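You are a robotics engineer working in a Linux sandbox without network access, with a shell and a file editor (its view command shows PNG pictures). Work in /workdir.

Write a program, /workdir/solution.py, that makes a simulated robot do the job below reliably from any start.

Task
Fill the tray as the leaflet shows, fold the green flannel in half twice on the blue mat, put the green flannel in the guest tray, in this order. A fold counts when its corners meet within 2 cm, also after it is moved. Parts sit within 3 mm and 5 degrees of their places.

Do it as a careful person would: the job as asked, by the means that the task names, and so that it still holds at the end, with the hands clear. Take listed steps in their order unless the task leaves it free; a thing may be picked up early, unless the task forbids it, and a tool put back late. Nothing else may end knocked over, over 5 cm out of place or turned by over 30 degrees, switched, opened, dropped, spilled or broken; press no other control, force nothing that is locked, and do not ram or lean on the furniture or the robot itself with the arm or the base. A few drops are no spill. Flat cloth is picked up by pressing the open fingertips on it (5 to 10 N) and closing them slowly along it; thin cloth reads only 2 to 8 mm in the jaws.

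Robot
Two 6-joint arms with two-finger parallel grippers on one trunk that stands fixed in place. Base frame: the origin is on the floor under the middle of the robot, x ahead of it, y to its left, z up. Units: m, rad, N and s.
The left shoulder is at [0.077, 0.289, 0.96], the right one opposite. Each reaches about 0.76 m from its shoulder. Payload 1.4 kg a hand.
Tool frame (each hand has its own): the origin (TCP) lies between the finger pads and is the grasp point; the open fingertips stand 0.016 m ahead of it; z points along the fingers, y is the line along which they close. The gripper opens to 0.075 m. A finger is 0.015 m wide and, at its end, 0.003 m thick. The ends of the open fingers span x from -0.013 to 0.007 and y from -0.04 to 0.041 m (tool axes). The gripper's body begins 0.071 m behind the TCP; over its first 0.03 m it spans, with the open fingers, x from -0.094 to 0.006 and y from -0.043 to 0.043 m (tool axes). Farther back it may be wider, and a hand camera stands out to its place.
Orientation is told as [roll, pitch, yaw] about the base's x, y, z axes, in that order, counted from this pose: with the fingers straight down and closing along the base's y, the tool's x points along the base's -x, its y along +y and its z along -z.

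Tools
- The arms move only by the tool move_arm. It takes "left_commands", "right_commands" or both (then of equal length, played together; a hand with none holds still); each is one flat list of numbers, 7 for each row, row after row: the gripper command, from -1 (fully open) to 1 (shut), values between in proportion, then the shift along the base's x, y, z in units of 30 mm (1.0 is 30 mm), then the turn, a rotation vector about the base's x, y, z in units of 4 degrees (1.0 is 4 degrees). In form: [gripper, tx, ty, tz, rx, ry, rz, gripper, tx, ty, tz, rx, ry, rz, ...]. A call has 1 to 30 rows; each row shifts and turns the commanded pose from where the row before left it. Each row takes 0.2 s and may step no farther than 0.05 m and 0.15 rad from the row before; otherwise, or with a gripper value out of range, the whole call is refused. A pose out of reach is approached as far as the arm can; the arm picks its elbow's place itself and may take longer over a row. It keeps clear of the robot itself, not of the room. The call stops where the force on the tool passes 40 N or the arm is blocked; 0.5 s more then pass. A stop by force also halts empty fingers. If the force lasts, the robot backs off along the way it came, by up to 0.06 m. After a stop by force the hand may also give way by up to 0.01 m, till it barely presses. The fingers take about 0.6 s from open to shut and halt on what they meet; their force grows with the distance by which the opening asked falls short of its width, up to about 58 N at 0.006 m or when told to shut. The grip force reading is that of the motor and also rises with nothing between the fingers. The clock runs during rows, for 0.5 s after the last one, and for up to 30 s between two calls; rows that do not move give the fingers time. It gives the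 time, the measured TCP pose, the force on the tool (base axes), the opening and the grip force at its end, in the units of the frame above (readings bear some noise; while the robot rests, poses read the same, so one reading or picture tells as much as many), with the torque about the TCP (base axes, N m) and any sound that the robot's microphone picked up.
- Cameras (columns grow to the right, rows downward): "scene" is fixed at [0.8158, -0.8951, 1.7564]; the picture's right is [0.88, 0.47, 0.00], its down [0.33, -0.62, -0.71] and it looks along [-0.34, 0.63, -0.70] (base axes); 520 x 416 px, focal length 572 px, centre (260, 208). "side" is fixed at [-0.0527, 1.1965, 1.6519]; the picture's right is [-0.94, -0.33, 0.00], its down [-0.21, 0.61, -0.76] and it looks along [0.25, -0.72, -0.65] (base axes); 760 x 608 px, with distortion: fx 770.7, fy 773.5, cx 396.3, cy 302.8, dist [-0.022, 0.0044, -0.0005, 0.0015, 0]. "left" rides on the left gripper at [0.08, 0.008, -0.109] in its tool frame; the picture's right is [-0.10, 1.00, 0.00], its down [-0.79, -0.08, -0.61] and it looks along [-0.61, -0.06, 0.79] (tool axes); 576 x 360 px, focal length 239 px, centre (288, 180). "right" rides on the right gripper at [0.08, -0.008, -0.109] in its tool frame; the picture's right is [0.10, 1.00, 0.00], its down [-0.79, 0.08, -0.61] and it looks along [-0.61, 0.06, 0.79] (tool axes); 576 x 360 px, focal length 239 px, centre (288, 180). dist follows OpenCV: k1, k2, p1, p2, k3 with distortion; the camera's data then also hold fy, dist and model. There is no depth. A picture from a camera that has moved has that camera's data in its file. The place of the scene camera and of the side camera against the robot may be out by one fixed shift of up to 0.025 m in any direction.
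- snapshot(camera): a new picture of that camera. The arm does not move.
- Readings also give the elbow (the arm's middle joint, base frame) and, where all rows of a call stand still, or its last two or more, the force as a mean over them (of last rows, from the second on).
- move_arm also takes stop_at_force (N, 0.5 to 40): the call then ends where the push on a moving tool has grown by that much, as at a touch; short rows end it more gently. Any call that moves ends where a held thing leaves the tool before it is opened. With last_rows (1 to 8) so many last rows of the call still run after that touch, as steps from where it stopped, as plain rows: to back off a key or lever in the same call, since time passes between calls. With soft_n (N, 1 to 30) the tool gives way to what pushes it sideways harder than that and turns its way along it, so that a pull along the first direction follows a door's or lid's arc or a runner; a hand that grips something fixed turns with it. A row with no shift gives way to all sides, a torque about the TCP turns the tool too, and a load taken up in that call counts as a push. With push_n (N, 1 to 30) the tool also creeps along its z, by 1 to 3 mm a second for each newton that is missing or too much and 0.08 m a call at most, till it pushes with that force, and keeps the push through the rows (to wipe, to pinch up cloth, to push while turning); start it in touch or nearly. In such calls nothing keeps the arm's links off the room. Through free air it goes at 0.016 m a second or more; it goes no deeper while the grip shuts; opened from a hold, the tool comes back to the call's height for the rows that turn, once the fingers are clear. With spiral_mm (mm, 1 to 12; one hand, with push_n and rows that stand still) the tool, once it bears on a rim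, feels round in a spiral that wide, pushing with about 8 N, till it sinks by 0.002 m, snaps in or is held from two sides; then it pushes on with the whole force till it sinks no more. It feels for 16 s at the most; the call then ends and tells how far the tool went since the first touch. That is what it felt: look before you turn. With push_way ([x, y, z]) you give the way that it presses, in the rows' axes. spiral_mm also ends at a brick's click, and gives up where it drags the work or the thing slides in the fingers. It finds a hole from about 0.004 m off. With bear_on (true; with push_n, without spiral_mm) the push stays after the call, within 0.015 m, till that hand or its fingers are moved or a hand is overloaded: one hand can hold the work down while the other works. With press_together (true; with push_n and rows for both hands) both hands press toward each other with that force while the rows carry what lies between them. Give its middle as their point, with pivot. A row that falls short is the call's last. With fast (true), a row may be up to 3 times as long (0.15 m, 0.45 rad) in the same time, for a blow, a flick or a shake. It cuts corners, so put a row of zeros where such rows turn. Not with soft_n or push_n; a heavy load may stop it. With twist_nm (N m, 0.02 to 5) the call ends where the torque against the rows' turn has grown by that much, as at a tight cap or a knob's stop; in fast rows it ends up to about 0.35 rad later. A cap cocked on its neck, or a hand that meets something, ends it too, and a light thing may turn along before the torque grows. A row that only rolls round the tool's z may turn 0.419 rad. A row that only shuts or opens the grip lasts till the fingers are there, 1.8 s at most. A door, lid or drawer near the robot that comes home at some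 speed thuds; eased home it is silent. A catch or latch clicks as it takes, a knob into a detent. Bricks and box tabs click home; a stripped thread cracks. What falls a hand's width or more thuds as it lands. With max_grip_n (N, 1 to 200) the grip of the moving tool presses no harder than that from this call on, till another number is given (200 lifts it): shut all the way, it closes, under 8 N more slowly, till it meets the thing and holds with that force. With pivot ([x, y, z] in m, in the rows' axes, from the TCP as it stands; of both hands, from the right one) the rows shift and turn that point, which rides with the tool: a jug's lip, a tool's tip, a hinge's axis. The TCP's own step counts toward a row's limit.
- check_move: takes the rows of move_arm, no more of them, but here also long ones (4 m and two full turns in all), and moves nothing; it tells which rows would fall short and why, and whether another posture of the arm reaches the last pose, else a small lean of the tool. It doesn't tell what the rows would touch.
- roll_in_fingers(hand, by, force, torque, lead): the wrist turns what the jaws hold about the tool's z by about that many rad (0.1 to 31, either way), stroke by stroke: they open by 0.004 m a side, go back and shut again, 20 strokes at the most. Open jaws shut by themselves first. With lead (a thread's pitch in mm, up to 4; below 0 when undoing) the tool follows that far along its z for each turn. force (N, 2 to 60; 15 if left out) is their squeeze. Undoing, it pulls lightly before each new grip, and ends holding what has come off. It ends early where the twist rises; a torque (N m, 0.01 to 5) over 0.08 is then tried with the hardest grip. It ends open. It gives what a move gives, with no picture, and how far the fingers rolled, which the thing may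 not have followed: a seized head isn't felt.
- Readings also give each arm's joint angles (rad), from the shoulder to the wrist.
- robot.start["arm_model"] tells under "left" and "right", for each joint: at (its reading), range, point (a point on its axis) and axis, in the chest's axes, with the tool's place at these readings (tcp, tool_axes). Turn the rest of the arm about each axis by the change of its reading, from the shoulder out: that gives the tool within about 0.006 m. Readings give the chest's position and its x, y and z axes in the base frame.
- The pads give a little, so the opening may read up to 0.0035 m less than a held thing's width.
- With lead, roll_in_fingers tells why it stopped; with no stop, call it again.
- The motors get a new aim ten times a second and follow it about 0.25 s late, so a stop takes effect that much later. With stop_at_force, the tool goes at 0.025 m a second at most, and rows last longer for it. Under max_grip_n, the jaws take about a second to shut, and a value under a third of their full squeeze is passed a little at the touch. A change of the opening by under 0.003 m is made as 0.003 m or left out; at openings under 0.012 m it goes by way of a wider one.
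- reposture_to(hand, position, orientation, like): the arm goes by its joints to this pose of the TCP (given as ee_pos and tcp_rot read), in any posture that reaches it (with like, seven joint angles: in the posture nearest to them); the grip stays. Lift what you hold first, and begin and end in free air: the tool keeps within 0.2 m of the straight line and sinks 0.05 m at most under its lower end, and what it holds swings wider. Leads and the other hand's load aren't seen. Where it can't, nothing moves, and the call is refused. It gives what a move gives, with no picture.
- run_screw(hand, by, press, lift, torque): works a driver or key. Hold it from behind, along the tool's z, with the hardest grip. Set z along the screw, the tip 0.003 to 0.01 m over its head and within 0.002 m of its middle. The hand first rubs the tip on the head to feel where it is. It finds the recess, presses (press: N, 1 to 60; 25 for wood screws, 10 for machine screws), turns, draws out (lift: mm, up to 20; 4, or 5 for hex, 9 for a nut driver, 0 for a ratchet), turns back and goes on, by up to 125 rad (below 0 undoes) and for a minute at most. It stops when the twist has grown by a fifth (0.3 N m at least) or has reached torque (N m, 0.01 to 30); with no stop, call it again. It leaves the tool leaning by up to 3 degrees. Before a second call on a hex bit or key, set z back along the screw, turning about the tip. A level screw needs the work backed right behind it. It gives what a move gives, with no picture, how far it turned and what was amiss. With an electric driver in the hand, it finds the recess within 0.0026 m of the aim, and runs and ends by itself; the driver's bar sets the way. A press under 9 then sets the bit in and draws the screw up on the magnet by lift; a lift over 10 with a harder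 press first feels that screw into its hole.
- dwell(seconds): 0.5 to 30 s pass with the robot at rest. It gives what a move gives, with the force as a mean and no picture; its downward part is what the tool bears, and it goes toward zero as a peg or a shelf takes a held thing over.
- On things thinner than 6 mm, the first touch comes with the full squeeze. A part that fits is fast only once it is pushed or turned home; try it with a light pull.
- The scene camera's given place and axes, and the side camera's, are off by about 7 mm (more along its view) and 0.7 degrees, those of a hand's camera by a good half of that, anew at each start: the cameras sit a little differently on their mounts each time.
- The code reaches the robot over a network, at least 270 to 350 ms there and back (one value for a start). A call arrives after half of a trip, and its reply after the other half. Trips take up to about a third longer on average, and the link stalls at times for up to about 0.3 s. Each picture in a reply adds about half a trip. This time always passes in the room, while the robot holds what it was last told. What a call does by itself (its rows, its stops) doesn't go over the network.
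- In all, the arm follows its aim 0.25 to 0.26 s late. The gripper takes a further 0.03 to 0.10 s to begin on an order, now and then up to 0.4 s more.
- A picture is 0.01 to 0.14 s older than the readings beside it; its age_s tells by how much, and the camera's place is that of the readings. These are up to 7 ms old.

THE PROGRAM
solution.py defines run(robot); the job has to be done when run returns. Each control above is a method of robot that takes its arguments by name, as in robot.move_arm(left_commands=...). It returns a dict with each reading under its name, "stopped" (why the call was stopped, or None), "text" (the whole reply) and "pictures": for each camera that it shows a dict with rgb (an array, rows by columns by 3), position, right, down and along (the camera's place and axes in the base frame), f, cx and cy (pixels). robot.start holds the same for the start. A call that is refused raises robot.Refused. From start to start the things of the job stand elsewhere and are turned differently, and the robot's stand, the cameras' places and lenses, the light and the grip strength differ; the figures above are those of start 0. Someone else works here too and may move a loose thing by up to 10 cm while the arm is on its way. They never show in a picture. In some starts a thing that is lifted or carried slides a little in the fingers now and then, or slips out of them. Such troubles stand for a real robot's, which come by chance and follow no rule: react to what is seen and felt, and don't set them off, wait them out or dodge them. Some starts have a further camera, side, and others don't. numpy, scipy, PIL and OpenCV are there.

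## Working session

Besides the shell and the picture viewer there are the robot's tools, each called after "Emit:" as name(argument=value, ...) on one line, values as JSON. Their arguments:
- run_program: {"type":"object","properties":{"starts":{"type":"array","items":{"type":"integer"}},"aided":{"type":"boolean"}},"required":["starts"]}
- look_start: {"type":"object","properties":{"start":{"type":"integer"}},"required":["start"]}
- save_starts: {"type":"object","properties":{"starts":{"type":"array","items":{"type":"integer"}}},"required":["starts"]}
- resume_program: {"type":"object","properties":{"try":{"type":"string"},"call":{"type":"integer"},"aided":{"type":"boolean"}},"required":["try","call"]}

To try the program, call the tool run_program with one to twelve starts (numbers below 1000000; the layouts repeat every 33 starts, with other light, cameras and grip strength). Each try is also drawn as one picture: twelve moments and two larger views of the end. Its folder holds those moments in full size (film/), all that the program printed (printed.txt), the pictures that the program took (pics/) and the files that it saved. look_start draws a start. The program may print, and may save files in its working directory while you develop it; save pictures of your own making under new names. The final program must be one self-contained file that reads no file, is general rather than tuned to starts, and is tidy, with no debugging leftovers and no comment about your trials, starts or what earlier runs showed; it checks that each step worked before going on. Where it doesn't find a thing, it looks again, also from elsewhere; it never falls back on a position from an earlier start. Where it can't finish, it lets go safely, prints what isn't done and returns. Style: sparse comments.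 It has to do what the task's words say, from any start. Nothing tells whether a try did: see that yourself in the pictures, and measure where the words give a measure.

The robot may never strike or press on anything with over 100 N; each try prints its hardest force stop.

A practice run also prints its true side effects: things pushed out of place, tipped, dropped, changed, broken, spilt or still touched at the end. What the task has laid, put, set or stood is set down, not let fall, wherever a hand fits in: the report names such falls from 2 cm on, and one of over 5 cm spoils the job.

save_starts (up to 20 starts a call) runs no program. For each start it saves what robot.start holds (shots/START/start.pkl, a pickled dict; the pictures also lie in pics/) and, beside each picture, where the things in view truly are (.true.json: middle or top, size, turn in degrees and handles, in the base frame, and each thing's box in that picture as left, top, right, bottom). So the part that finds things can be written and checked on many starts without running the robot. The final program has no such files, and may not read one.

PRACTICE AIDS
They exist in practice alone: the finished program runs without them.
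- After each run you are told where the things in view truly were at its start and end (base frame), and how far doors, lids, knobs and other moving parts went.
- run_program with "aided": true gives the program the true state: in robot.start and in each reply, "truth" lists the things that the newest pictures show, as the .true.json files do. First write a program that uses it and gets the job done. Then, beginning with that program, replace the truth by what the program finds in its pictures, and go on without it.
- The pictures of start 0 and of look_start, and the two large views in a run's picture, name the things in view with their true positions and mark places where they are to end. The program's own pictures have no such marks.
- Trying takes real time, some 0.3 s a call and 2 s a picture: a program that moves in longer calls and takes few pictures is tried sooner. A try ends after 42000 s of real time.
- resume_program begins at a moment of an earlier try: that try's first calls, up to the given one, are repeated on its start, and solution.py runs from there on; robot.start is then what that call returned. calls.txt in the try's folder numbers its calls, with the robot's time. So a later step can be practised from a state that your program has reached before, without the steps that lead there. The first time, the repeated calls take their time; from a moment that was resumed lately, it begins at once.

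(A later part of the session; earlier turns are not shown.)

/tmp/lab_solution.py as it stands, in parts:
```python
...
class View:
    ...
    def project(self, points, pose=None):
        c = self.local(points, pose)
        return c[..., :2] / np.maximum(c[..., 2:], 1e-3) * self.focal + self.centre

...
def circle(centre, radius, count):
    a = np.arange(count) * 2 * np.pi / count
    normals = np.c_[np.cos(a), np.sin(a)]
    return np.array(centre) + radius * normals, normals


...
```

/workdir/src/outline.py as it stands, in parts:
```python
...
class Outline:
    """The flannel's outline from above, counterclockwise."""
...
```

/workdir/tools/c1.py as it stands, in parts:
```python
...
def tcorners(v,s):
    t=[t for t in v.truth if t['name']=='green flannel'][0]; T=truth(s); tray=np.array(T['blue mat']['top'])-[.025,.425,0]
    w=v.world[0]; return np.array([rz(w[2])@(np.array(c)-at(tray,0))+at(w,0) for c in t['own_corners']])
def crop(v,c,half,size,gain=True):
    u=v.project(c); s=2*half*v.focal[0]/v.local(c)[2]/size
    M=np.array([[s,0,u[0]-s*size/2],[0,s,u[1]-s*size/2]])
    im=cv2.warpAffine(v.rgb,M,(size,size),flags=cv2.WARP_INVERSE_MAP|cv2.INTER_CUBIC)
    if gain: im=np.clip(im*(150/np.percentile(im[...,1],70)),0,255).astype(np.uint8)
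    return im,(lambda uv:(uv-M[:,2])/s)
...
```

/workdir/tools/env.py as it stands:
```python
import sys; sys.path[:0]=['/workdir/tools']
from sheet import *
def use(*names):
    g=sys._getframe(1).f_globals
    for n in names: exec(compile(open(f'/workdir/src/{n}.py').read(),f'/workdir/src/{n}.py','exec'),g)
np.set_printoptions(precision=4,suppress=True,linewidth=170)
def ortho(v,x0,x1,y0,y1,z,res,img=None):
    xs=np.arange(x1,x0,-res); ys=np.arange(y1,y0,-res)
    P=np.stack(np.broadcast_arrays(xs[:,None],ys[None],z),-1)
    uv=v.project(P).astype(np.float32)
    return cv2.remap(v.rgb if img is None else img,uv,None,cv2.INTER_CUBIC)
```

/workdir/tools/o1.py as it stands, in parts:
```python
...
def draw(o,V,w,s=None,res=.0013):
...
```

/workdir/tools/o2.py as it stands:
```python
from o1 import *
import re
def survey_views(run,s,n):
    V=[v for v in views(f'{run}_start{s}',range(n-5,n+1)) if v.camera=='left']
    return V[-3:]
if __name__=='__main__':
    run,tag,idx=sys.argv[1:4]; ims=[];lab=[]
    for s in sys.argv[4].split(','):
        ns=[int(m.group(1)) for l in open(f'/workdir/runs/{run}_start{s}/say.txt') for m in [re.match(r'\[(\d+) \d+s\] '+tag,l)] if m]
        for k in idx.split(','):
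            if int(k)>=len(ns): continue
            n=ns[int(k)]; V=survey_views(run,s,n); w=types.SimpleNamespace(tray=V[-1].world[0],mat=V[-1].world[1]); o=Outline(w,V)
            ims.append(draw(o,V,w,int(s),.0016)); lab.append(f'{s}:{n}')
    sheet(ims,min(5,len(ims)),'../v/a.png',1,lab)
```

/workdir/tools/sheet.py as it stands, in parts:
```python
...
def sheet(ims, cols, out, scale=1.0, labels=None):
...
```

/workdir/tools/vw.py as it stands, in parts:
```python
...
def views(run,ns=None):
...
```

```bash
cd /workdir/runs && for s in 046_start*; do echo == $s; grep -E "F1 T|F2 T|BAY T|STOP|TROUBLE" $s/say.txt | sed -e 's/ | T .*//' -e 's/ quad.*d3/ d3/' -e 's/ quad.*//' | cut -c1-170; done | head -150
```

```text
== 046_start0
[40 84s] STOP stopped in row 8 (left hand): the held thing left the tool; the commanded pose is now the measured one [] {'left': array([0.475, 0.407, 0.75 ])}
[72 167s] TROUBLE the flannel is not in the fingers [spread pick take pinch]
[114 282s] TROUBLE the flannel lies out of reach [spread pick]
[232 624s] F1 T-B (12,-2,5) T'-B' (-5,-7,6) B moved ((-1,-2),(-0,0))
[250 668s] F2 T,B',T' ((9,-1),(4,12),(-4,7)) z(3,8,47,38) max 15
[264 706s] STOP stopped in row 4 (left hand): the force on the tool passed its limit at 44 N (the readings are from after the stop); the commanded pose is now the measure
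[277 740s] BAY T,B',T' ((-11,-15),(-5,-2),(-6,1)) z(11,14,41,26) max 19 d3 45
[295 780s] STOP stopped in row 7 (left hand): the held thing left the tool; the commanded pose is now the measured one [] {'left': array([0.364, 0.017, 0.765])}
[418 1144s] STOP stopped in row 5 (left hand): the held thing left the tool; the commanded pose is now the measured one [] {'left': array([0.309, 0.259, 0.747])}
== 046_start10
[55 138s] STOP stopped in row 8 (left hand): the held thing left the tool; the commanded pose is now the measured one [] {'left': array([0.314, 0.305, 0.749])}
[100 259s] TROUBLE no free way for the left arm [spread pick take hover]
[223 595s] F1 T-B (23,-4,10) T'-B' (-6,-15,13) B moved ((-4,1),(-2,-0))
[228 615s] STOP stopped in row 7 (left hand): the held thing left the tool; the commanded pose is now the measured one [] {'left': array([0.379, 0.501, 0.751]), 'right': 
[372 999s] F1 T-B (14,-3,4) T'-B' (5,-5,6) B moved ((-2,1),(-2,-0))
[390 1048s] F2 T,B',T' ((4,4),(5,11),(15,-11)) z(3,9,27,25) max 24
[416 1125s] BAY T,B',T' ((7,0),(10,-3),(-13,-11)) z(11,17,35,31) max 24 d3 45
== 046_start11
[193 499s] STOP stopped in row 8 (left hand): the held thing left the tool; the commanded pose is now the measured one [] {'left': array([0.378, 0.418, 0.749]), 'right': 
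[299 787s] STOP stopped in row 9 (left hand): the held thing left the tool; the commanded pose is now the measured one [] {'left': array([0.343, 0.507, 0.745]), 'right': 
[330 862s] F1 T-B (7,0,9) T'-B' (-4,-6,5) B moved ((-2,-3),(4,-0))
[348 910s] F2 T,B',T' ((4,5),(-2,-1),(-4,-20)) z(3,9,23,18) max 26
[374 988s] BAY T,B',T' ((8,-1),(5,5),(-16,10)) z(11,16,30,21) max 26 d3 65
== 046_start15
[112 289s] TROUBLE the lower half does not lie flat [one_round fold_once]
[156 436s] STOP stopped in row 8 (right hand): the held thing left the tool; the commanded pose is now the measured one [] {'left': array([0.515, 0.538, 0.768]), 'right':
[221 604s] TROUBLE the lower half does not lie flat [one_round fold_once]
[244 668s] STOP stopped in row 9 (right hand): the held thing left the tool; the commanded pose is now the measured one [] {'left': array([0.323, 0.553, 0.747]), 'right':
[269 727s] F1 T-B (10,-5,4) T'-B' (-9,-7,5) B moved ((-7,-0),(-2,2))
[287 774s] F2 T,B',T' ((8,-1),(6,3),(-1,-11)) z(3,10,40,38) max 16
[313 847s] BAY T,B',T' ((4,-2),(10,-1),(-5,11)) z(11,17,29,24) max 19 d3 45
[409 1173s] TROUBLE no corner of the flannel came free [spread take_tail]
== 046_start2
[333 861s] F1 T-B (1,-2,5) T'-B' (-5,-4,6) B moved ((-3,-4),(-3,-1))
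[351 907s] F2 T,B',T' ((1,2),(2,14),(-13,26)) z(3,9,48,66) max 29
[377 972s] BAY T,B',T' ((-8,-32),(-1,-6),(0,7)) z(13,21,60,67) max 40 d3 65
[467 1254s] TROUBLE no corner of the flannel came free [spread take_tail]
== 046_start20
[54 130s] STOP stopped in row 9 (right hand): the held thing left the tool; the commanded pose is now the measured one [] {'left': array([0.526, 0.483, 0.764]), 'right': 
[124 304s] TROUBLE the flannel lies out of reach [spread pick]
[222 583s] STOP stopped in row 8 (left hand): the held thing left the tool; the commanded pose is now the measured one [] {'left': array([0.378, 0.41 , 0.754]), 'right': 
[264 689s] STOP stopped in row 9 (right hand): the held thing left the tool; the commanded pose is now the measured one [] {'left': array([0.512, 0.519, 0.757]), 'right':
[437 1164s] STOP stopped in row 5 (right hand): the held thing left the tool; the commanded pose is now the measured one [] {'left': array([0.307, 0.541, 0.745]), 'right'
[466 1244s] F1 T-B (16,8,7) T'-B' (3,-5,6) B moved ((-0,-7),(-5,-3))
[484 1297s] F2 T,B',T' ((14,8),(-5,17),(-12,15)) z(3,8,33,7) max 27
[496 1332s] STOP stopped in row 3 (left hand): the force on the tool passed its limit at 40 N (the readings are from after the stop); the commanded pose is now the measur
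[509 1360s] BAY T,B',T' ((4,2),(9,10),(12,24)) z(11,16,27,11) max 27 d3 65
== 046_start27
[149 378s] TROUBLE the lower half does not lie flat [one_round fold_once]
[202 524s] F1 T-B (4,-1,5) T'-B' (-16,-10,1) B moved ((2,-4),(2,-1))
[302 818s] STOP stopped in row 4 (left hand): the held thing left the tool; the commanded pose is now the measured one [] {'left': array([0.426, 0.225, 0.741])}
[400 1108s] F1 T-B (4,-2,6) T'-B' (-12,-8,2) B moved ((-2,-1),(2,4))
[418 1174s] F2 T,B',T' ((3,-1),(1,-14),(-7,-13)) z(3,8,27,22) max 16
[444 1248s] BAY T,B',T' ((-9,-6),(-18,0),(-17,5)) z(11,17,31,23) max 18 d3 45
== 046_start31
[227 592s] TROUBLE a corner is doubled [one_round fold_once take_near_corners]
[269 706s] TROUBLE the lower half does not lie flat [one_round fold_once]
== 046_start5
[244 630s] F1 T-B (21,5,18) T'-B' (1,-2,6) B moved ((-9,-1),(4,-3))
[328 881s] TROUBLE a corner is doubled [one_round fold_once take_near_corners]
[383 1025s] F1 T-B (4,-1,6) T'-B' (-5,-9,5) B moved ((-4,-3),(1,1))
[401 1072s] F2 T,B',T' ((3,3),(-5,10),(0,-1)) z(4,9,23,16) max 12
[428 1146s] BAY T,B',T' ((-8,-12),(1,3),(-11,-16)) z(11,16,31,26) max 22 d3 65
== 046_start6
[169 473s] F1 T-B (9,3,7) T'-B' (-4,-4,14) B moved ((1,-2),(2,-1))
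[187 519s] F2 T,B',T' ((8,6),(1,3),(-3,-10)) z(3,9,36,19) max 19
[213 595s] BAY T,B',T' ((3,1),(-4,8),(-18,3)) z(11,16,25,11) max 21 d3 65
[329 955s] STOP stopped in row 8 (left hand): the held thing left the tool; the commanded pose is now the measured one [] {'left': array([0.358, 0.408, 0.744]), 'right': 
[362 1037s] F1 T-B (39,6,5) T'-B' (20,-1,6) B moved ((0,-3),(-0,-3))
[367 1056s] STOP stopped in row 8 (left hand): the held thing left the tool; the commanded pose is now the measured one [] {'left': array([0.373, 0.458, 0.75 ]), 'right':
== 046_start8
[38 78s] STOP stopped in row 9 (left hand): the held thing left the tool; the commanded pose is now the measured one [] {'left': array([0.408, 0.437, 0.751])}
[40 80s] TROUBLE the flannel is not in the fingers [spread take_tail pick take]
[138 353s] F1 T-B (8,0,19) T'-B' (1,-8,6) B moved ((-2,-1),(-0,1))
[156 400s] F2 T,B',T' ((5,-1),(-3,6),(-1,-6)) z(3,9,23,18) max 12
[182 468s] BAY T,B',T' ((-9,-15),(0,-9),(-12,-4)) z(11,17,29,23) max 17 d3 45
[215 557s] STOP stopped in row 8 (left hand): the held thing left the tool; the commanded pose is now the measured one [] {'left': array([0.491, 0.371, 0.752])}
[295 785s] STOP stopped in row 9 (left hand): the held thing left the tool; the commanded pose is now the measured one [] {'left': array([0.488, 0.495, 0.753]), 'right': 
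[413 1102s] STOP stopped in row 9 (left hand): the held thing left the tool; the commanded pose is now the measured one [] {'left': array([0.477, 0.494, 0.748]), 'right':
[428 1135s] TROUBLE the flannel lies out of reach [spread pick]
== 046_start9
[187 497s] STOP stopped in row 7 (left hand): the held thing left the tool; the commanded pose is now the measured one [] {'left': array([0.343, 0.211, 0.749])}
[287 768s] F1 T-B (2,2,5) T'-B' (-8,-4,5) B moved ((-12,-4),(-0,-2))
[305 814s] F2 T,B',T' ((-2,3),(2,-15),(-7,-15)) z(3,8,23,14) max 19
[331 879s] BAY T,B',T' ((-1,0),(-18,-4),(-20,0)) z(11,17,29,18) max 20 d3 65
[362 961s] STOP stopped in row 8 (left hand): the held thing left the tool; the commanded pose is now the measured one [] {'left': array([0.381, 0.317, 0.747])}
```

```bash
cd /workdir/runs && for s in 046_start*; do echo == $s; grep -E "peek|end taken|down2|packet taken" $s/say.txt | sed -e 's/ | T .*open [^|]*//' | cut -c1-130; done | head -120; cat ../tools/vw.py ../tools/o1.py; ls ../twin
```

```text
== 046_start0
[219 591s] peek F1 217 219 None ids 3 2
[225 606s] peek F1 221 223 225 ids 0 1
[238 635s] end taken| l 3 (-52,30,-7) w7.5
[244 654s] down2 (-2,3,28) 0| l 3 (-50,-1,35) w6.3
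[259 692s] peek F2 253 255 257 259 ids 0 1 3 2
[267 710s] packet taken| l 0 (-28,-20,7) w10.0
[285 755s] peek BAY 279 281 283 285 ids 0 1 3 2
== 046_start10
[210 563s] peek F1 208 210 None ids 0 1
[216 577s] peek F1 212 214 216 ids 3 2
[359 967s] peek F1 357 359 None ids 2 1
[365 981s] peek F1 361 363 365 ids 3 0
[378 1012s] end taken| l 1 (-47,27,21) w7.4
[384 1032s] down2 (-0,4,31) 0| l 1 (-46,4,27) w6.5
[399 1071s] peek F2 393 395 397 399 ids 3 0 2 1
[406 1090s] packet taken| l 3 (-16,-26,-5) w11.1
[424 1139s] peek BAY 418 420 422 424 ids 3 0 2 1
== 046_start11
[319 835s] peek F1 None 319 None ids 2 1
[323 844s] peek F1 None 321 323 ids 3 0
[336 875s] end taken| l 2 (-40,38,-7) w7.4
[342 896s] down2 (-3,0,35) 0| l 2 (-58,15,17) w6.7
[357 934s] peek F2 351 353 355 357 ids 3 0 2 1
[364 953s] packet taken| l 3 (-14,-32,-0) w11.2
[380 1000s] peek BAY 376 378 None 380 ids 3 0 2 1
== 046_start15
[258 701s] peek F1 None None None ids 0 3
[262 710s] peek F1 None 260 262 ids 1 2
[275 739s] end taken| l 0 (-41,39,9) w7.5
[281 760s] down2 (0,2,34) 80| l 0 (-54,7,28) w6.8
[296 798s] peek F2 290 292 294 296 ids 1 2 0 3
[303 817s] packet taken| l 1 (-22,-20,2) w10.2
[317 854s] peek BAY 315 317 None None ids 1 2 0 3
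== 046_start2
[320 826s] peek F1 316 318 320 ids 0 1
[326 842s] peek F1 322 324 326 ids 3 2
[339 873s] end taken| l 0 (-51,36,-7) w7.7
[345 891s] down2 (-1,1,38) 0| l 0 (-56,21,22) w6.8
[360 930s] peek F2 354 356 358 360 ids 3 2 0 1
[367 947s] packet taken| l 3 (-36,-24,-19) w11.8
[385 985s] peek BAY 379 381 383 385 ids 3 2 0 1
== 046_start20
[455 1218s] peek F1 453 455 None ids 0 3
[459 1226s] peek F1 None 457 459 ids 1 2
[472 1256s] end taken| l 0 (-57,33,-10) w8.1
[478 1277s] down2 (1,1,35) 80| l 2 (-51,-25,-26) w7.3
[491 1316s] peek F2 None 487 489 491 ids 1 2 0 3
[499 1335s] packet taken| l 3 (-34,-40,3) w11.5
[517 1374s] peek BAY 511 513 515 517 ids 1 2 0 3
== 046_start27
[189 488s] peek F1 187 189 None ids 3 2
[195 506s] peek F1 191 193 195 ids 0 1
[387 1071s] peek F1 None 387 None ids 3 2
[393 1091s] peek F1 389 391 393 ids 0 1
[406 1120s] end taken| l 3 (-41,41,-9) w7.6
[412 1140s] down2 (3,1,34) 80| l 3 (-39,34,20) w7.2
[427 1198s] peek F2 421 423 425 427 ids 0 1 3 2
[434 1217s] packet taken| l 0 (-19,-17,7) w11.9
[452 1262s] peek BAY 446 448 450 452 ids 0 1 3 2
== 046_start31
== 046_start5
[231 597s] peek F1 227 229 231 ids 2 3
[237 611s] peek F1 233 235 237 ids 1 0
[370 987s] peek F1 366 368 370 ids 3 2
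[376 1005s] peek F1 372 374 376 ids 0 1
[389 1037s] end taken| l 3 (-34,42,-11) w7.9
[395 1057s] down2 (-3,3,35) 0| l 2 (-50,-29,-6) w6.9
[411 1101s] peek F2 405 407 409 411 ids 0 1 3 2
[418 1120s] packet taken| l 0 (-37,-40,14) w10.6
[436 1160s] peek BAY 430 432 434 436 ids 0 1 3 2
== 046_start6
[156 438s] peek F1 152 154 156 ids 0 3
[162 454s] peek F1 158 160 162 ids 1 2
[175 485s] end taken| l 0 (-43,39,6) w7.2
[181 504s] down2 (1,-1,36) 0| l 0 (-54,6,28) w6.5
[196 542s] peek F2 190 192 194 196 ids 1 2 0 3
[203 560s] packet taken| l 1 (-25,-15,-10) w12.1
[221 611s] peek BAY 215 217 219 221 ids 1 2 0 3
[349 1002s] peek F1 345 347 349 ids 3 0
[355 1018s] peek F1 351 353 355 ids 2 1
== 046_start8
[125 319s] peek F1 123 125 None ids 2 3
[131 335s] peek F1 127 129 131 ids 1 0
[144 365s] end taken| l 3 (-54,32,6) w6.5
[150 385s] down2 (-0,3,33) 0| l 0 (-58,-31,-12) w5.8
[165 424s] peek F2 159 161 163 165 ids 1 0 2 3
[172 442s] packet taken| l 1 (-23,-24,-2) w13.0
[190 482s] peek BAY 184 186 188 190 ids 1 0 2 3
== 046_start9
[274 736s] peek F1 272 274 None ids 2 1
[280 751s] peek F1 276 278 280 ids 3 0
[293 781s] end taken| l 2 (-47,41,-8) w7.5
[299 800s] down2 (3,-1,32) 0| l 2 (-49,40,-2) w7.0
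[314 837s] peek F2 308 310 312 314 ids 3 0 2 1
[321 855s] packet taken| l 0 (-22,-29,13) w12.5
[339 892s] peek BAY 333 335 337 339 ids 3 0 2 1
from env import *
use('kin','cam','world')
def views(run,ns=None):
    out=[]
    with open((glob.glob(f'/workdir/runs/{run}/views.pkl') or glob.glob(f'/workdir/runs/{run}*/views.pkl'))[0],'rb') as f:
        while True:
            try: d=pickle.load(f)
            except EOFError: break
            if ns is not None and d['n'] not in ns: continue
            v=object.__new__(View); v.__dict__.update(d); v.maps={}; v.rgb=cv2.imdecode(d['png'],1)
            v.colour = v.rgb.astype(np.float32) + 4
            v.light = v.colour[..., 0] + v.colour[..., 1]
            v.blue = (v.colour[..., 2] - v.colour[..., 0]) / (1.5 * np.percentile(v.colour[::4, ::4], 75))
            v.free = np.ones(v.rgb.shape[:2], np.uint8)
            logs=np.log(cv2.GaussianBlur(v.colour,(0,0),0.8)); v.hues=(logs[...,1:2]-logs[...,::2]-getattr(v,'cast',0)).astype(np.float32)
            if hasattr(v,'mount'): v.mask_gripper(v.mount,v.opening)
            out.append(v)
    return out
def tile(v,w=400,h=260):
    im=v.rgb
    if v.camera in('scene','side'):
        t=[t for t in v.truth or [] if t['name']=='green flannel']
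        c=v.project(np.array(t[0]['centre']) if t else np.array([.38,.33,.8]))
        s=0.5*v.focal[0]/norm(v.pose[0]-[.38,.33,.8])/h*1.1
        return cv2.warpAffine(im,np.array([[s,0,c[0]-s*w/2],[0,s,c[1]-s*h/2]]),(w,h),flags=cv2.WARP_INVERSE_MAP|cv2.INTER_CUBIC)
    return cv2.resize(im,(w,round(w*360/576)),interpolation=cv2.INTER_AREA)
if __name__=='__main__':
    V=views(sys.argv[1],[int(n) for n in sys.argv[2].split(',') if n] if ',' in sys.argv[2] else range(int(sys.argv[2]),int(sys.argv[3])+1))
    if ',' in sys.argv[2]: ns=[int(n) for n in sys.argv[2].split(',') if n]; V=[v for v in V if v.n in ns]
    else:
        lo,hi=int(sys.argv[2]),int(sys.argv[3])
        cams=sys.argv[4].split(',') if len(sys.argv)>4 else None
        V=[v for v in V if lo<=v.n<=hi and (cams is None or v.camera in cams)]
    V=V[:24]
    sheet([tile(v) for v in V],min(4,len(V)),'/workdir/v/a.png',1,[f'{v.n} {v.camera}' for v in V]); print([v.n for v in V])
from vw import *
use('rig','outline')
from c1 import tcorners
import types,os
def outline_of(run,ns,height=.005,near=None):
    V=views(run,ns); w=types.SimpleNamespace(tray=V[-1].world[0],mat=V[-1].world[1])
    return Outline(w,V,height,near),V,w
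def draw(o,V,w,s=None,res=.0013):
    x0,y0=w.mat[:2]-MAT_HALF-[.05,.1]; x1,y1=x0+.48,y0+.56
    ims=[]
    for v in V:
        xs=np.arange(x1,x0,-res); ys=np.arange(y1,y0,-res)
        P=np.stack(np.broadcast_arrays(xs[:,None],ys[None],TABLE+.005),-1); uv=v.project(P)
        ims.append((ortho(v,x0,x1,y0,y1,TABLE+.005,res),v.sees(uv)&(v.local(P)[...,2]>.03),norm(P-v.pose[0])))
    D=np.array([np.where(m,d,9) for _,m,d in ims]); k=D.argmin(0); im=np.take_along_axis(np.array([i for i,_,_ in ims]),k[None,...,None],0)[0].copy()
    im=np.ascontiguousarray(np.clip(im*(170/np.percentile(im[...,1],90)),0,255).astype(np.uint8))
    px=lambda p:(int(round((y1-p[1])/res)),int(round((x1-p[0])/res)))
    if o.found:
        for p,h in zip(o.points[::2],o.hidden[::2]): cv2.circle(im,px(p),0,(255,0,0) if h else (255,255,255),-1)
        for c in o.corners(): cv2.circle(im,px(c.tip),6,(255,255,0) if c.square else (255,80,80),1)
    if s is not None and V[-1].truth and any(t['name']=='green flannel' for t in V[-1].truth):
        for c in tcorners(V[-1],s): cv2.circle(im,px(c),2,(255,0,255),-1)
    return im
if __name__=='__main__':
    ims=[];lab=[]
    for a in sys.argv[1:]:
        run,s,ns=a.split(':')
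        for n in ns.split(','):
            n=int(n); o,V,w=outline_of(f'{run}_start{s}',[n-2,n]); ims.append(draw(o,V,w,int(s))); lab.append(f'{s}:{n}')
            if os.environ.get('V'): print(s,n,[(c.tip.round(3).tolist(),round(np.degrees(c.angle)),round(c.blunt*1e3,1),round(c.bent*1e3,1),c.seen) for c in o.corners()])
    sheet(ims,min(4,len(ims)),'../v/a.png',1,lab)
MUJOCO_LOG.TXT
cat.py
sim.py
t0.py
t1.py
t2.py
t3.py
t4.py
t5.py
```

```bash
cd /workdir/tools && cat > c2.py <<'EOF'
from c1 import *
# whole-packet crops: c2.py HALF SIZE cols run:start:n,n
half=float(sys.argv[1]); size=int(sys.argv[2]); cols=int(sys.argv[3]); ims=[];lab=[]
for a in sys.argv[4:]:
    run,s,ns=a.split(':')
    for v in views(f'{run}_start{s}',[int(n) for n in ns.split(',')]):
        t=[t for t in v.truth if t['name']=='green flannel']
        if not t: continue
        if hasattr(v,'world'):
            C=tcorners(v,int(s)); c=C.mean(0)+(np.array(t[0]['centre'])-np.mean(t[0]['own_corners'],0))*float(os.environ.get('K',1))
        else: C=np.array(t[0]['own_corners']); c=np.array(t[0]['centre'])
        im,f=crop(v,c,half,size)
        for u,col in zip(f(v.project(C)),((255,0,0),(255,255,0),(0,255,255),(255,0,255))): cv2.circle(im,tuple(np.round(u).astype(int)),2,col,-1)
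        ims.append(im[::-1,::-1] if v.camera in('left','right') else im); lab.append(f'{s}:{v.n}')
sheet(ims,cols,'../v/a.png',1,lab)
EOF
sed -i 's/^from c1 import \*/from c1 import *\nimport os/' c2.py && K=0.5 python3 c2.py 0.1 380 4 046:27:421,423,425,427 046:9:308,310,312,314 046:8:159,161,163,165 046:5:405,407,409,411
```

```text
(no output)
```

View /workdir/v/a.png

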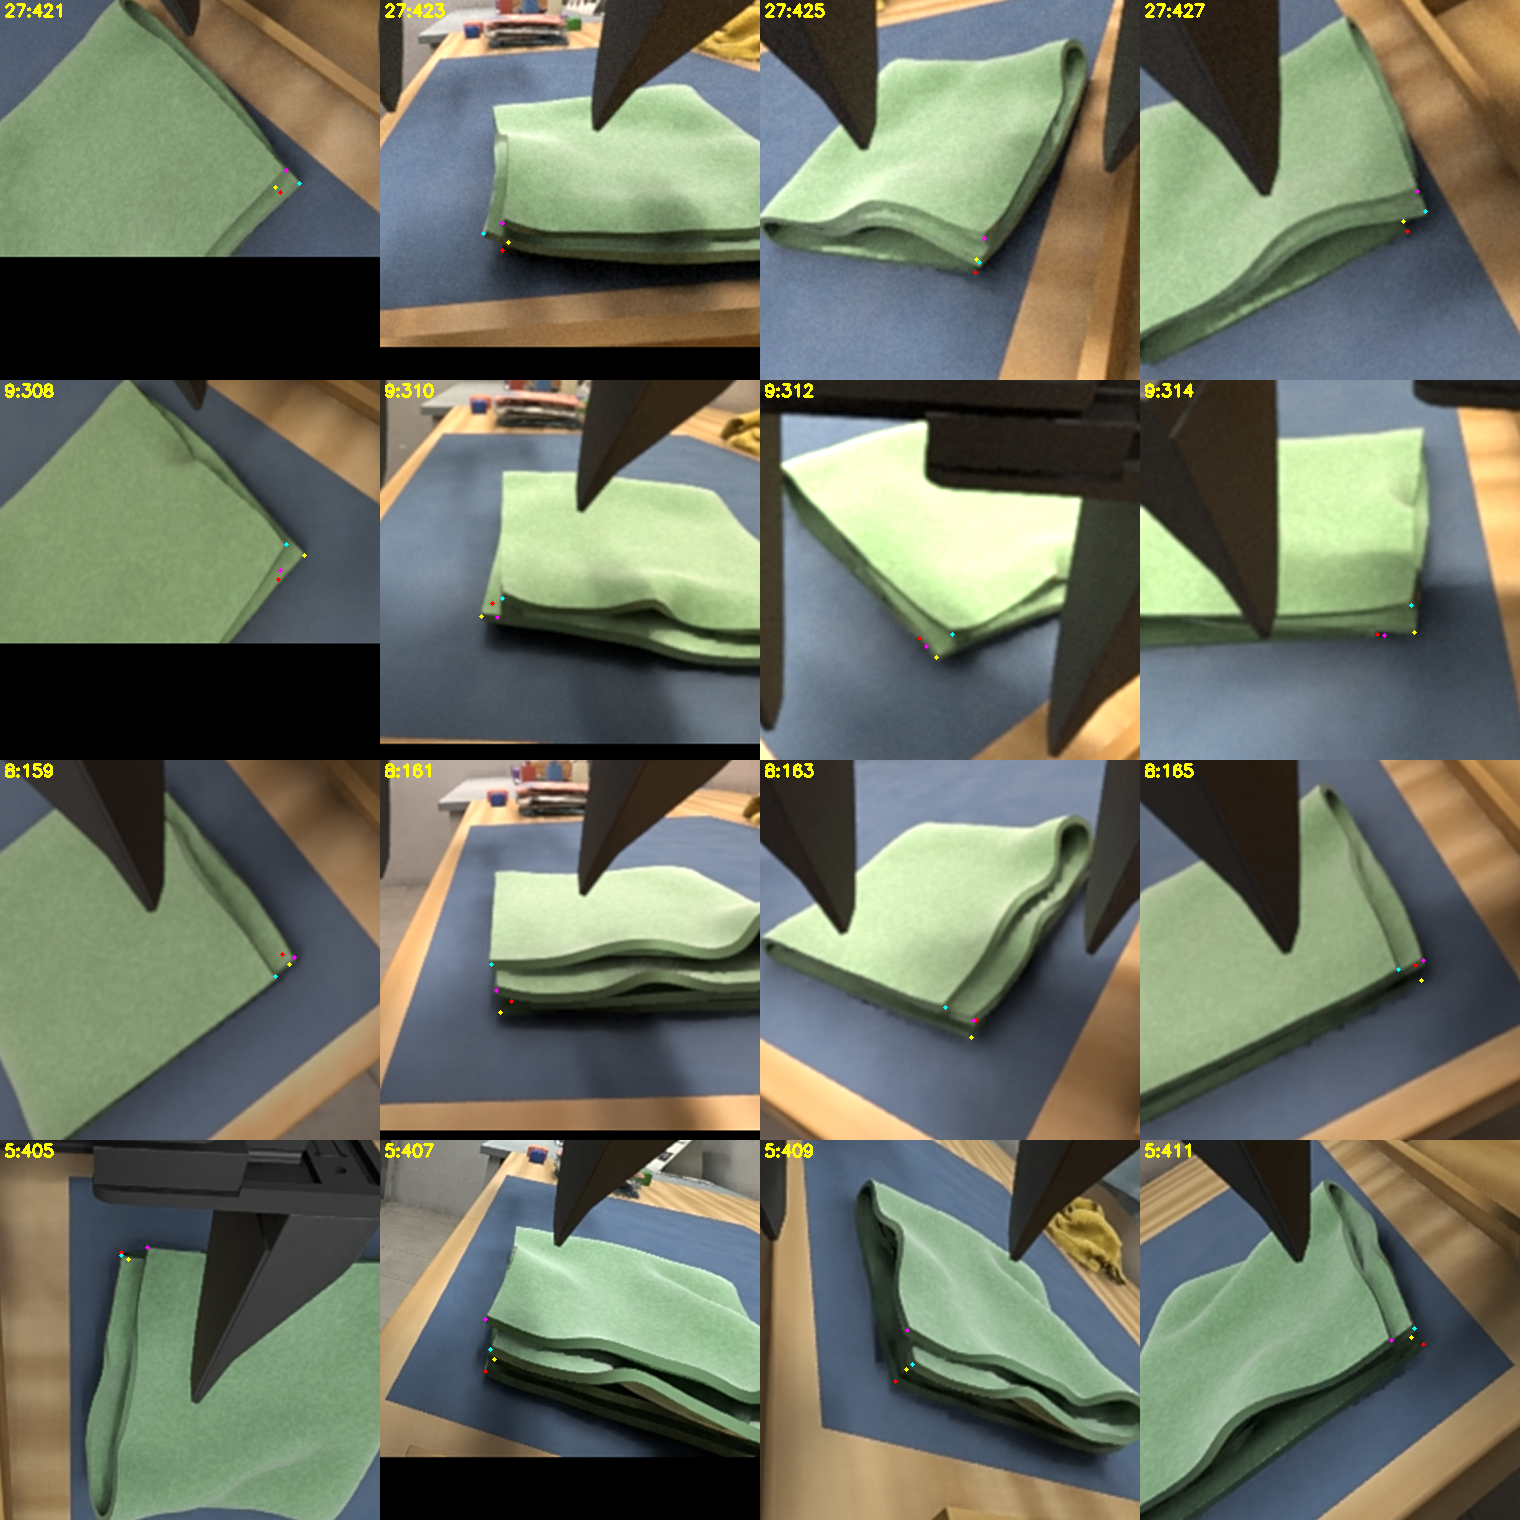

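```bash
cd /workdir/tools && python3 o2.py 046 trailed 0,1,2 2,5,9,20,31 && python3 - <<'EOF'
from PIL import Image
print(Image.open('/workdir/v/a.png').size)
EOF
```

```text
(1750, 900)
```

View /workdir/v/a.png

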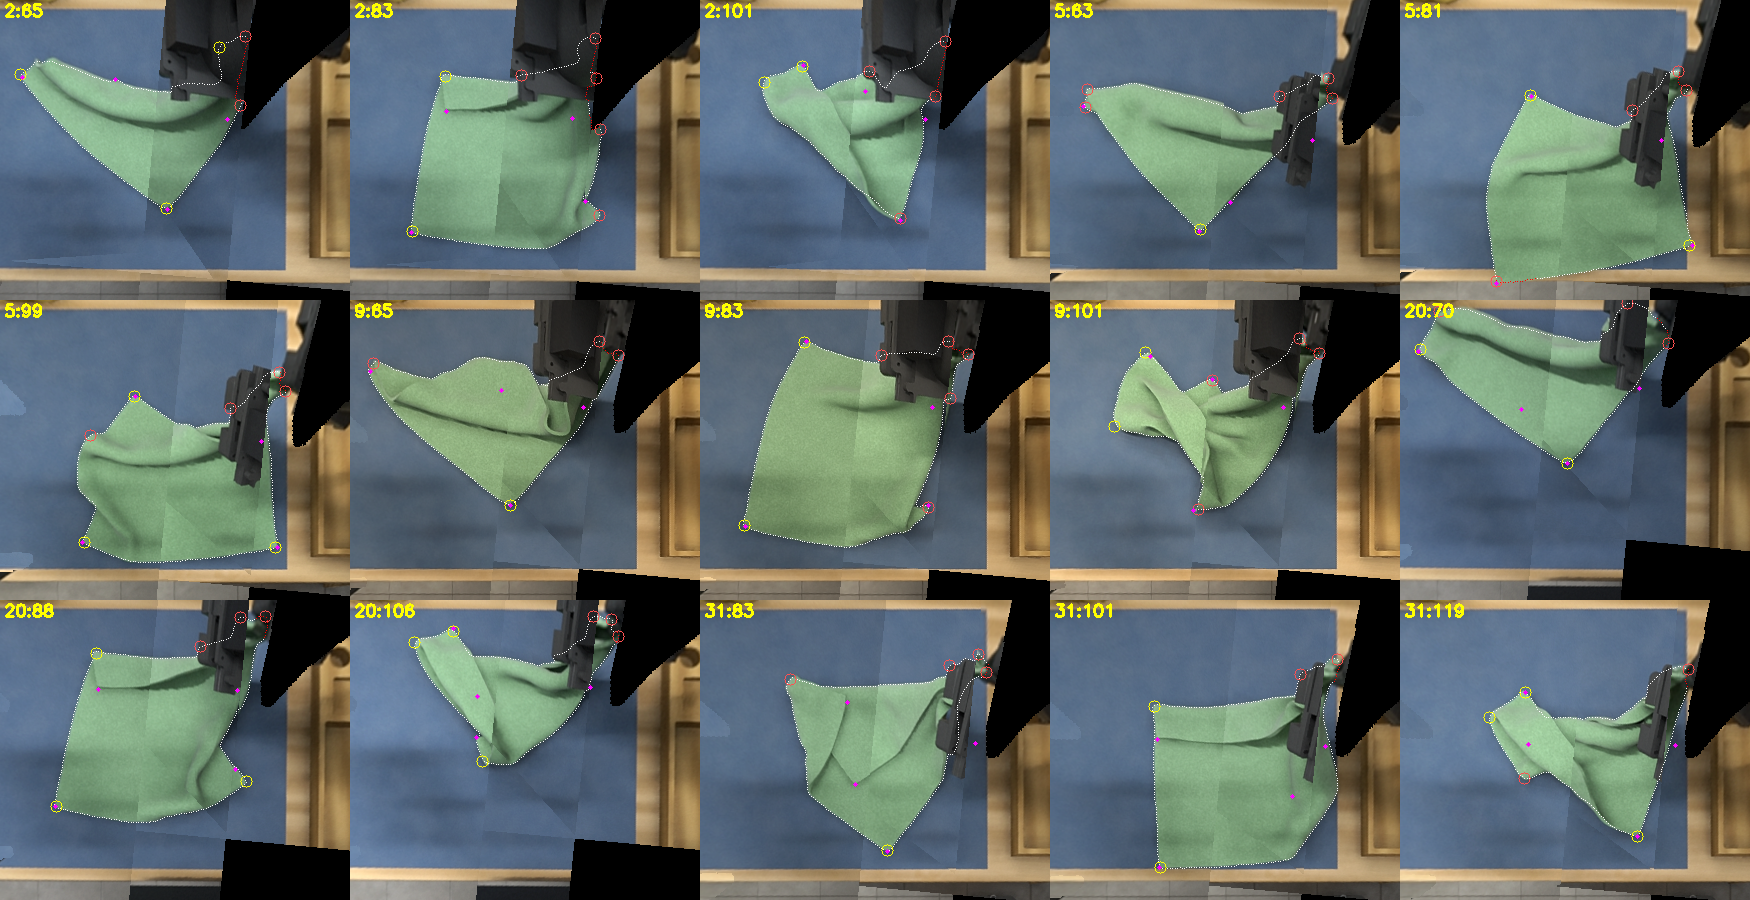

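```bash
cd /workdir/tools && cat > o3.py <<'EOF'
from o2 import *
ims=[];lab=[]
for a in sys.argv[1:]:
    run,s,ns=a.split(':')
    for n in map(int,ns.split(',')):
        V=[v for v in views(f'{run}_start{s}',range(n-11,n+1)) if v.camera=='left']
        k=len(V)-1
        while k>0 and V[k].n-V[k-1].n<=2: k-=1
        V=V[k:]; w=types.SimpleNamespace(tray=V[-1].world[0],mat=V[-1].world[1]); o=Outline(w,V)
        ims.append(draw(o,V,w,int(s),.0016)); lab.append(f'{s}:{n}')
sheet(ims,min(5,len(ims)),'../v/a.png',1,lab)
EOF
python3 o3.py 046:10:247,111 046:27:225,165 046:5:267,344 046:6:386 046:15:128,237 046:31:243,287 046:11:104,119 046:8:84,101
```

```text
(no output)
```

View /workdir/v/a.png

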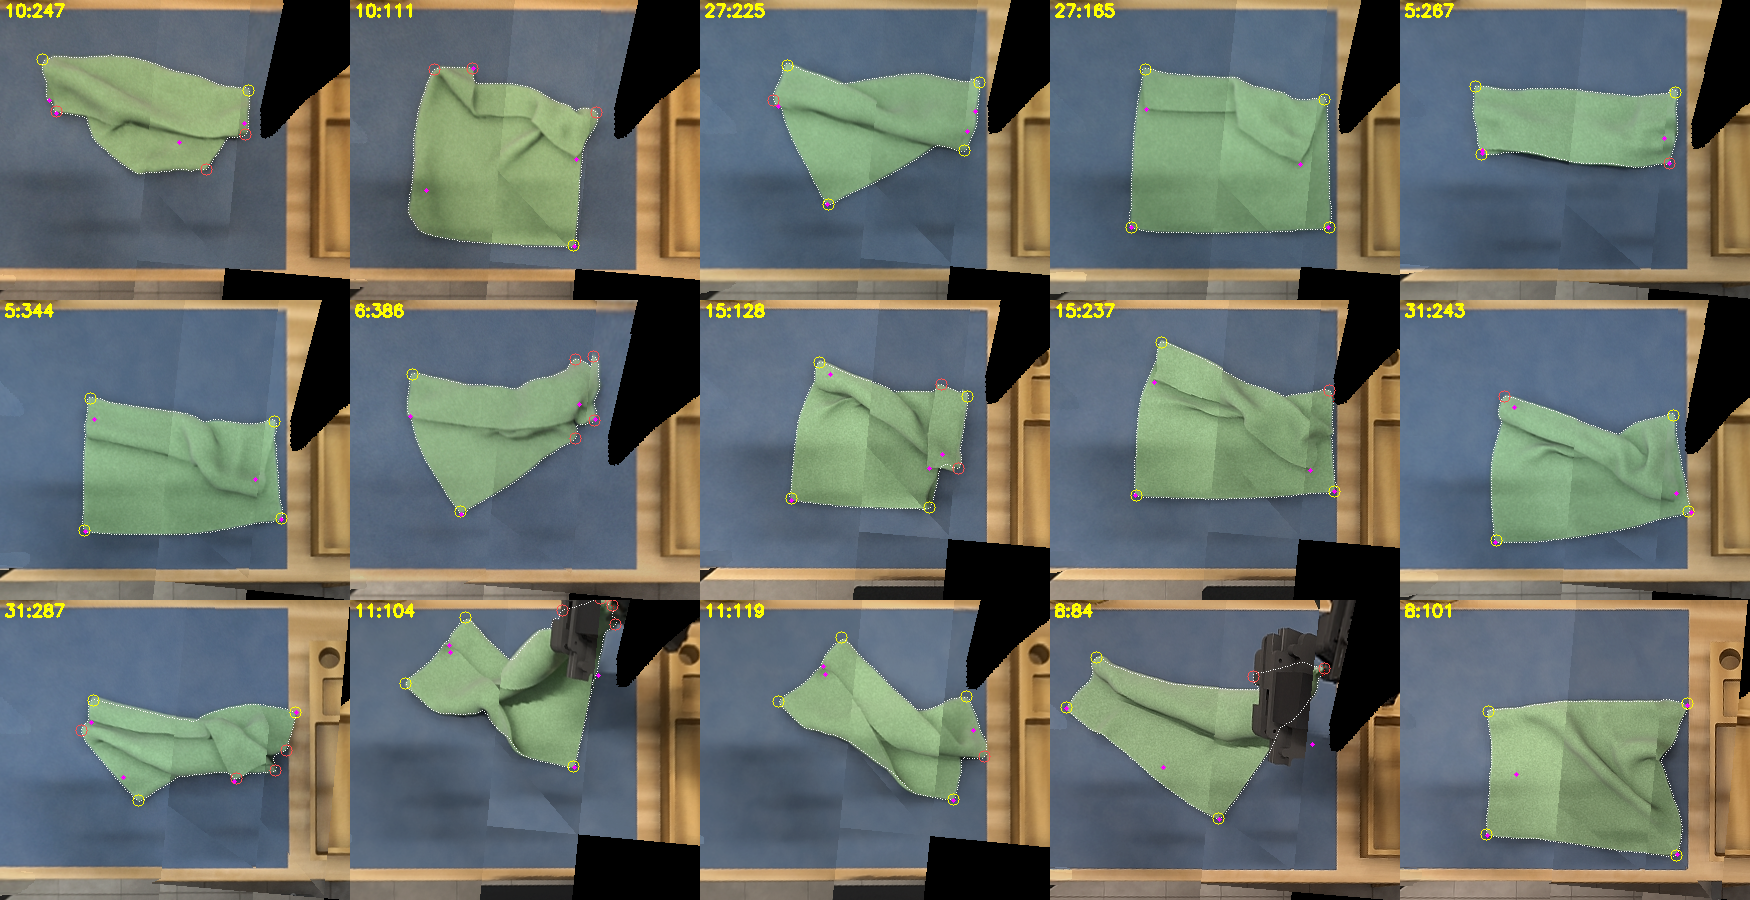

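```bash
cd /workdir && sed -n 1,95p src/z6.py | cut -c1-220; grep -hE "pat|stroke" runs/039_start*/say.txt | cut -c1-200 | head -40
```

```text
TUNE = dict(x=0.033, yr=-0.003, yl=-0.012, y2=0.033, in2=0.02, w2=0.06, sh2=0.026, d2=0.07)
def rel(rig, ids):
    c = corners(rig)[ids]
    return mm(c[1:, :2] - c[0, :2]) + ' z' + mm(c[:, 2] - TABLE) + ' max ' + mm(norm(c[:, None, :2] - c[:, :2]).max())
def worst(rig):
    c = corners(rig)[:, :2]; return norm(c[:, None] - c).max()
class Lab(Flannel):
    def peek(self, spot, inward, tag, views=((-0.1, 0.0), (0.5, 0.0))):
        ns = []
        for lean, off in views:
            base = wrap(bearing(inward) + off - facing('left', spot))
            with contextlib.suppress(Trouble):
                ns.append(self.rig.inspect(self.left, at(spot, self.floor(spot) + 0.012), 0.19, (lean, lean + 0.35), base + np.array([0, -0.4, 0.4, -0.8, 0.8])).n)
        if not ns: self.rig.look(self.left)
        say('peek', tag, *ns)
    def press(self, spots, top, force=4.0, shift=None):
        rig = self.rig
        poses = {arm: self.hold(arm, at(spot, self.floor(spot) + top), ACROSS if len(spots) > 1 else facing('left', spot)) for arm, spot in spots.items()}
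        if len(spots) == 1: rig.travel(self.left, shifted(poses[self.left], 0.06 * UP), opening=0)
        rig.follow({arm.hand: [shifted(pose, 0.05 * UP), shifted(pose, 0.025 * UP)] for arm, pose in poses.items()}, 0.02, {arm.hand: 1.0 for arm in poses})
        aims = {arm: shifted(pose, 0.7 * at(shifted(pose, 0.025 * UP)[0] - arm.pose[0], 0) - (0.003 + force * arm.give(pose)) * UP) for arm, pose in poses.items()}
        rig.follow({arm.hand: [aim] for arm, aim in aims.items()}, 0.01, rest=1)
        if shift is not None:
            arm = self.left; goal = arm.pose[0][:2] + shift
            say('pressed', mm(tip_of(arm.pose) - at(spots[arm], TABLE)))
            for _ in range(3):
                miss = goal - arm.pose[0][:2]
                if norm(miss) < 0.002: break
                aims[arm] = shifted(aims[arm], at(miss, 0)); rig.line(arm, aims[arm], pace=0.006, rest=1)
            say('slid', mm(shift), 'miss', mm(goal - arm.pose[0][:2]))
        rig.follow({arm.hand: [shifted(arm.pose, 0.02 * UP), shifted(pose, 0.06 * UP)] for arm, pose in poses.items()}, 0.02)
    def lift_packet(self, quad, d, style):
        left = self.left
        ahead = unit(quad[1] - quad[0] + quad[2] - quad[3]); along = left_of(ahead)
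        if style == 'corner':
            ahead = unit(ahead + along); spot = quad[0] + 0.029 * ahead
        else:
            spot = quad[0] + d * unit(quad[3] - quad[0]) + 0.026 * ahead
        sign = -1 if style == 'corner' else 1
        heading = bearing(sign * left_of(ahead))
        shift = 0.0 if style == 'sym' else 0.03
        self.take(left, self.pinch_pose(left, spot, heading, 0.011, roll=0.2 * sign), JAW, force=8.0, shift=at(shift * ahead, 0))
        say('packet taken w', '%.1f' % (left.opening * 1000))
        more = 0.045 * (style == 'corner')
        self.carry({left: [at(spot + a * ahead, TABLE + z) for a, z in ((shift, 0.045), (0.06, 0.12), (0.08 + more / 2, 0.18 + more))]}, pace=0.02)
        return heading
    def lay_packet(self, centre, yaw, d, style, release):
        """yaw: direction from the corner stack along the pinched hem"""
        left = self.left
        along = towards(yaw); ahead = -left_of(along); floor = self.floor(centre); more = 0
        if style == 'corner':
            ahead = unit(ahead + along); along = left_of(ahead); more = 0.033; origin = centre
        else:
            origin = centre + (d - 0.079) * along
        sign = -1 if style == 'corner' else 1
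        heading = bearing(sign * along)
        path = ((0.085 + more, 0.175 + 2 * more), (0.085 + more, 0.135 + 2 * more), (0.04 + more, 0.115 + 2 * more), (-0.02 - more / 2, 0.065 + more / 2), (-0.04 - more, 0.04))
        points = [at(origin + a * ahead, floor + z) for a, z in path]
        self.carry({left: points[:1]}, {left: heading}, pace=0.025, rest=2)
        self.rig.picture('scene'); c = corners(self.rig) - tip_of(left.pose); say('hanging', mm(c), 'n', DEV['n'])
        self.carry({left: points[1:]}, pace=0.015)
        end = origin - (0.045 + more) * ahead
        if release == 'plain':
            self.carry({left: [at(end, floor + 0.022)]}, pace=0.015)
            self.let_go(left, width=0.06)
        else:
            def glide(*path): self.rig.line(left, *[self.rolled(left, at(end + a * ahead, floor + z), heading, 0.55 * sign) for a, z in path], pace=0.012)
            glide((0, 0.026)); self.jaws([left], left.opening + 0.02, 4); glide((-0.035, 0.036), (-0.042, 0.055))
            self.move({left: [at(tip_of(left.aimed()), floor + 0.1)]})
    def pick_top(self, corner, ways):
        for a, b in (ways, ways[::-1]):
            pose = self.pinch_along(self.left, corner + 0.06 * a + 0.024 * b, a, 0.02, 0.3)
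            if pose: break
        self.take(self.left, pose, 0.058, force=5.0)
        say('top taken w', '%.1f' % (self.left.opening * 1000))
    def pick(self, outline, top_layer):
        if DEV.get('stack') is None: return Flannel.pick(self, outline, top_layer)
        self.pick_top(*DEV.pop('stack'))

def one_round(f, rng, ends):
    rig = f.rig; left, right = f.left, f.right
    below = f.fold_once(ends)
    held = [a for a in DEV['log'] if a[0] == 'down'][-1]
    T, T2 = (norm(held[2] - tip_of(held[3][h][0])).argmin() for h in ('right', 'left'))
    ids = [(2 * T - T2) % 4, T, (2 * T2 - T) % 4, T2]
    def f1(tag):
        c = corners(rig)[ids]; say(tag, 'T-B', mm(c[1] - c[0]), "T'-B'", mm(c[3] - c[2]), 'B moved', mm(c[[0, 2], :2] - below)); return c
    rig.look(right); rig.look(left); f1('F1 laid')
    along = unit(below[1] - below[0]); ahead = -left_of(along)
    if rng.random() < 0.7:
        f.press({right: below[0] + 0.03 * ahead + 0.012 * along, left: below[1] + 0.03 * ahead - 0.025 * along}, 0.008)
        rig.look(left); f1('F1 patted')
    rig.park(right)
    for k, side, want in ((2, -1, -0.016), (0, 1, -0.004)):
[99 252s] F1 patted T-B (14,-1,6) T'-B' (-6,-12,3) B moved ((-1,-2),(-1,-0))
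[109 297s] F1 patted T-B (3,4,7) T'-B' (-8,-16,5) B moved ((-3,-2),(-3,-1))
[291 783s] F1 patted T-B (6,1,13) T'-B' (-12,-17,0) B moved ((-7,-3),(-1,-2))
[105 280s] F1 patted T-B (-2,-4,6) T'-B' (-16,-23,2) B moved ((6,1),(3,1))
[141 406s] F1 patted T-B (20,1,1) T'-B' (-29,-14,0) B moved ((2,-1),(-1,-1))
```

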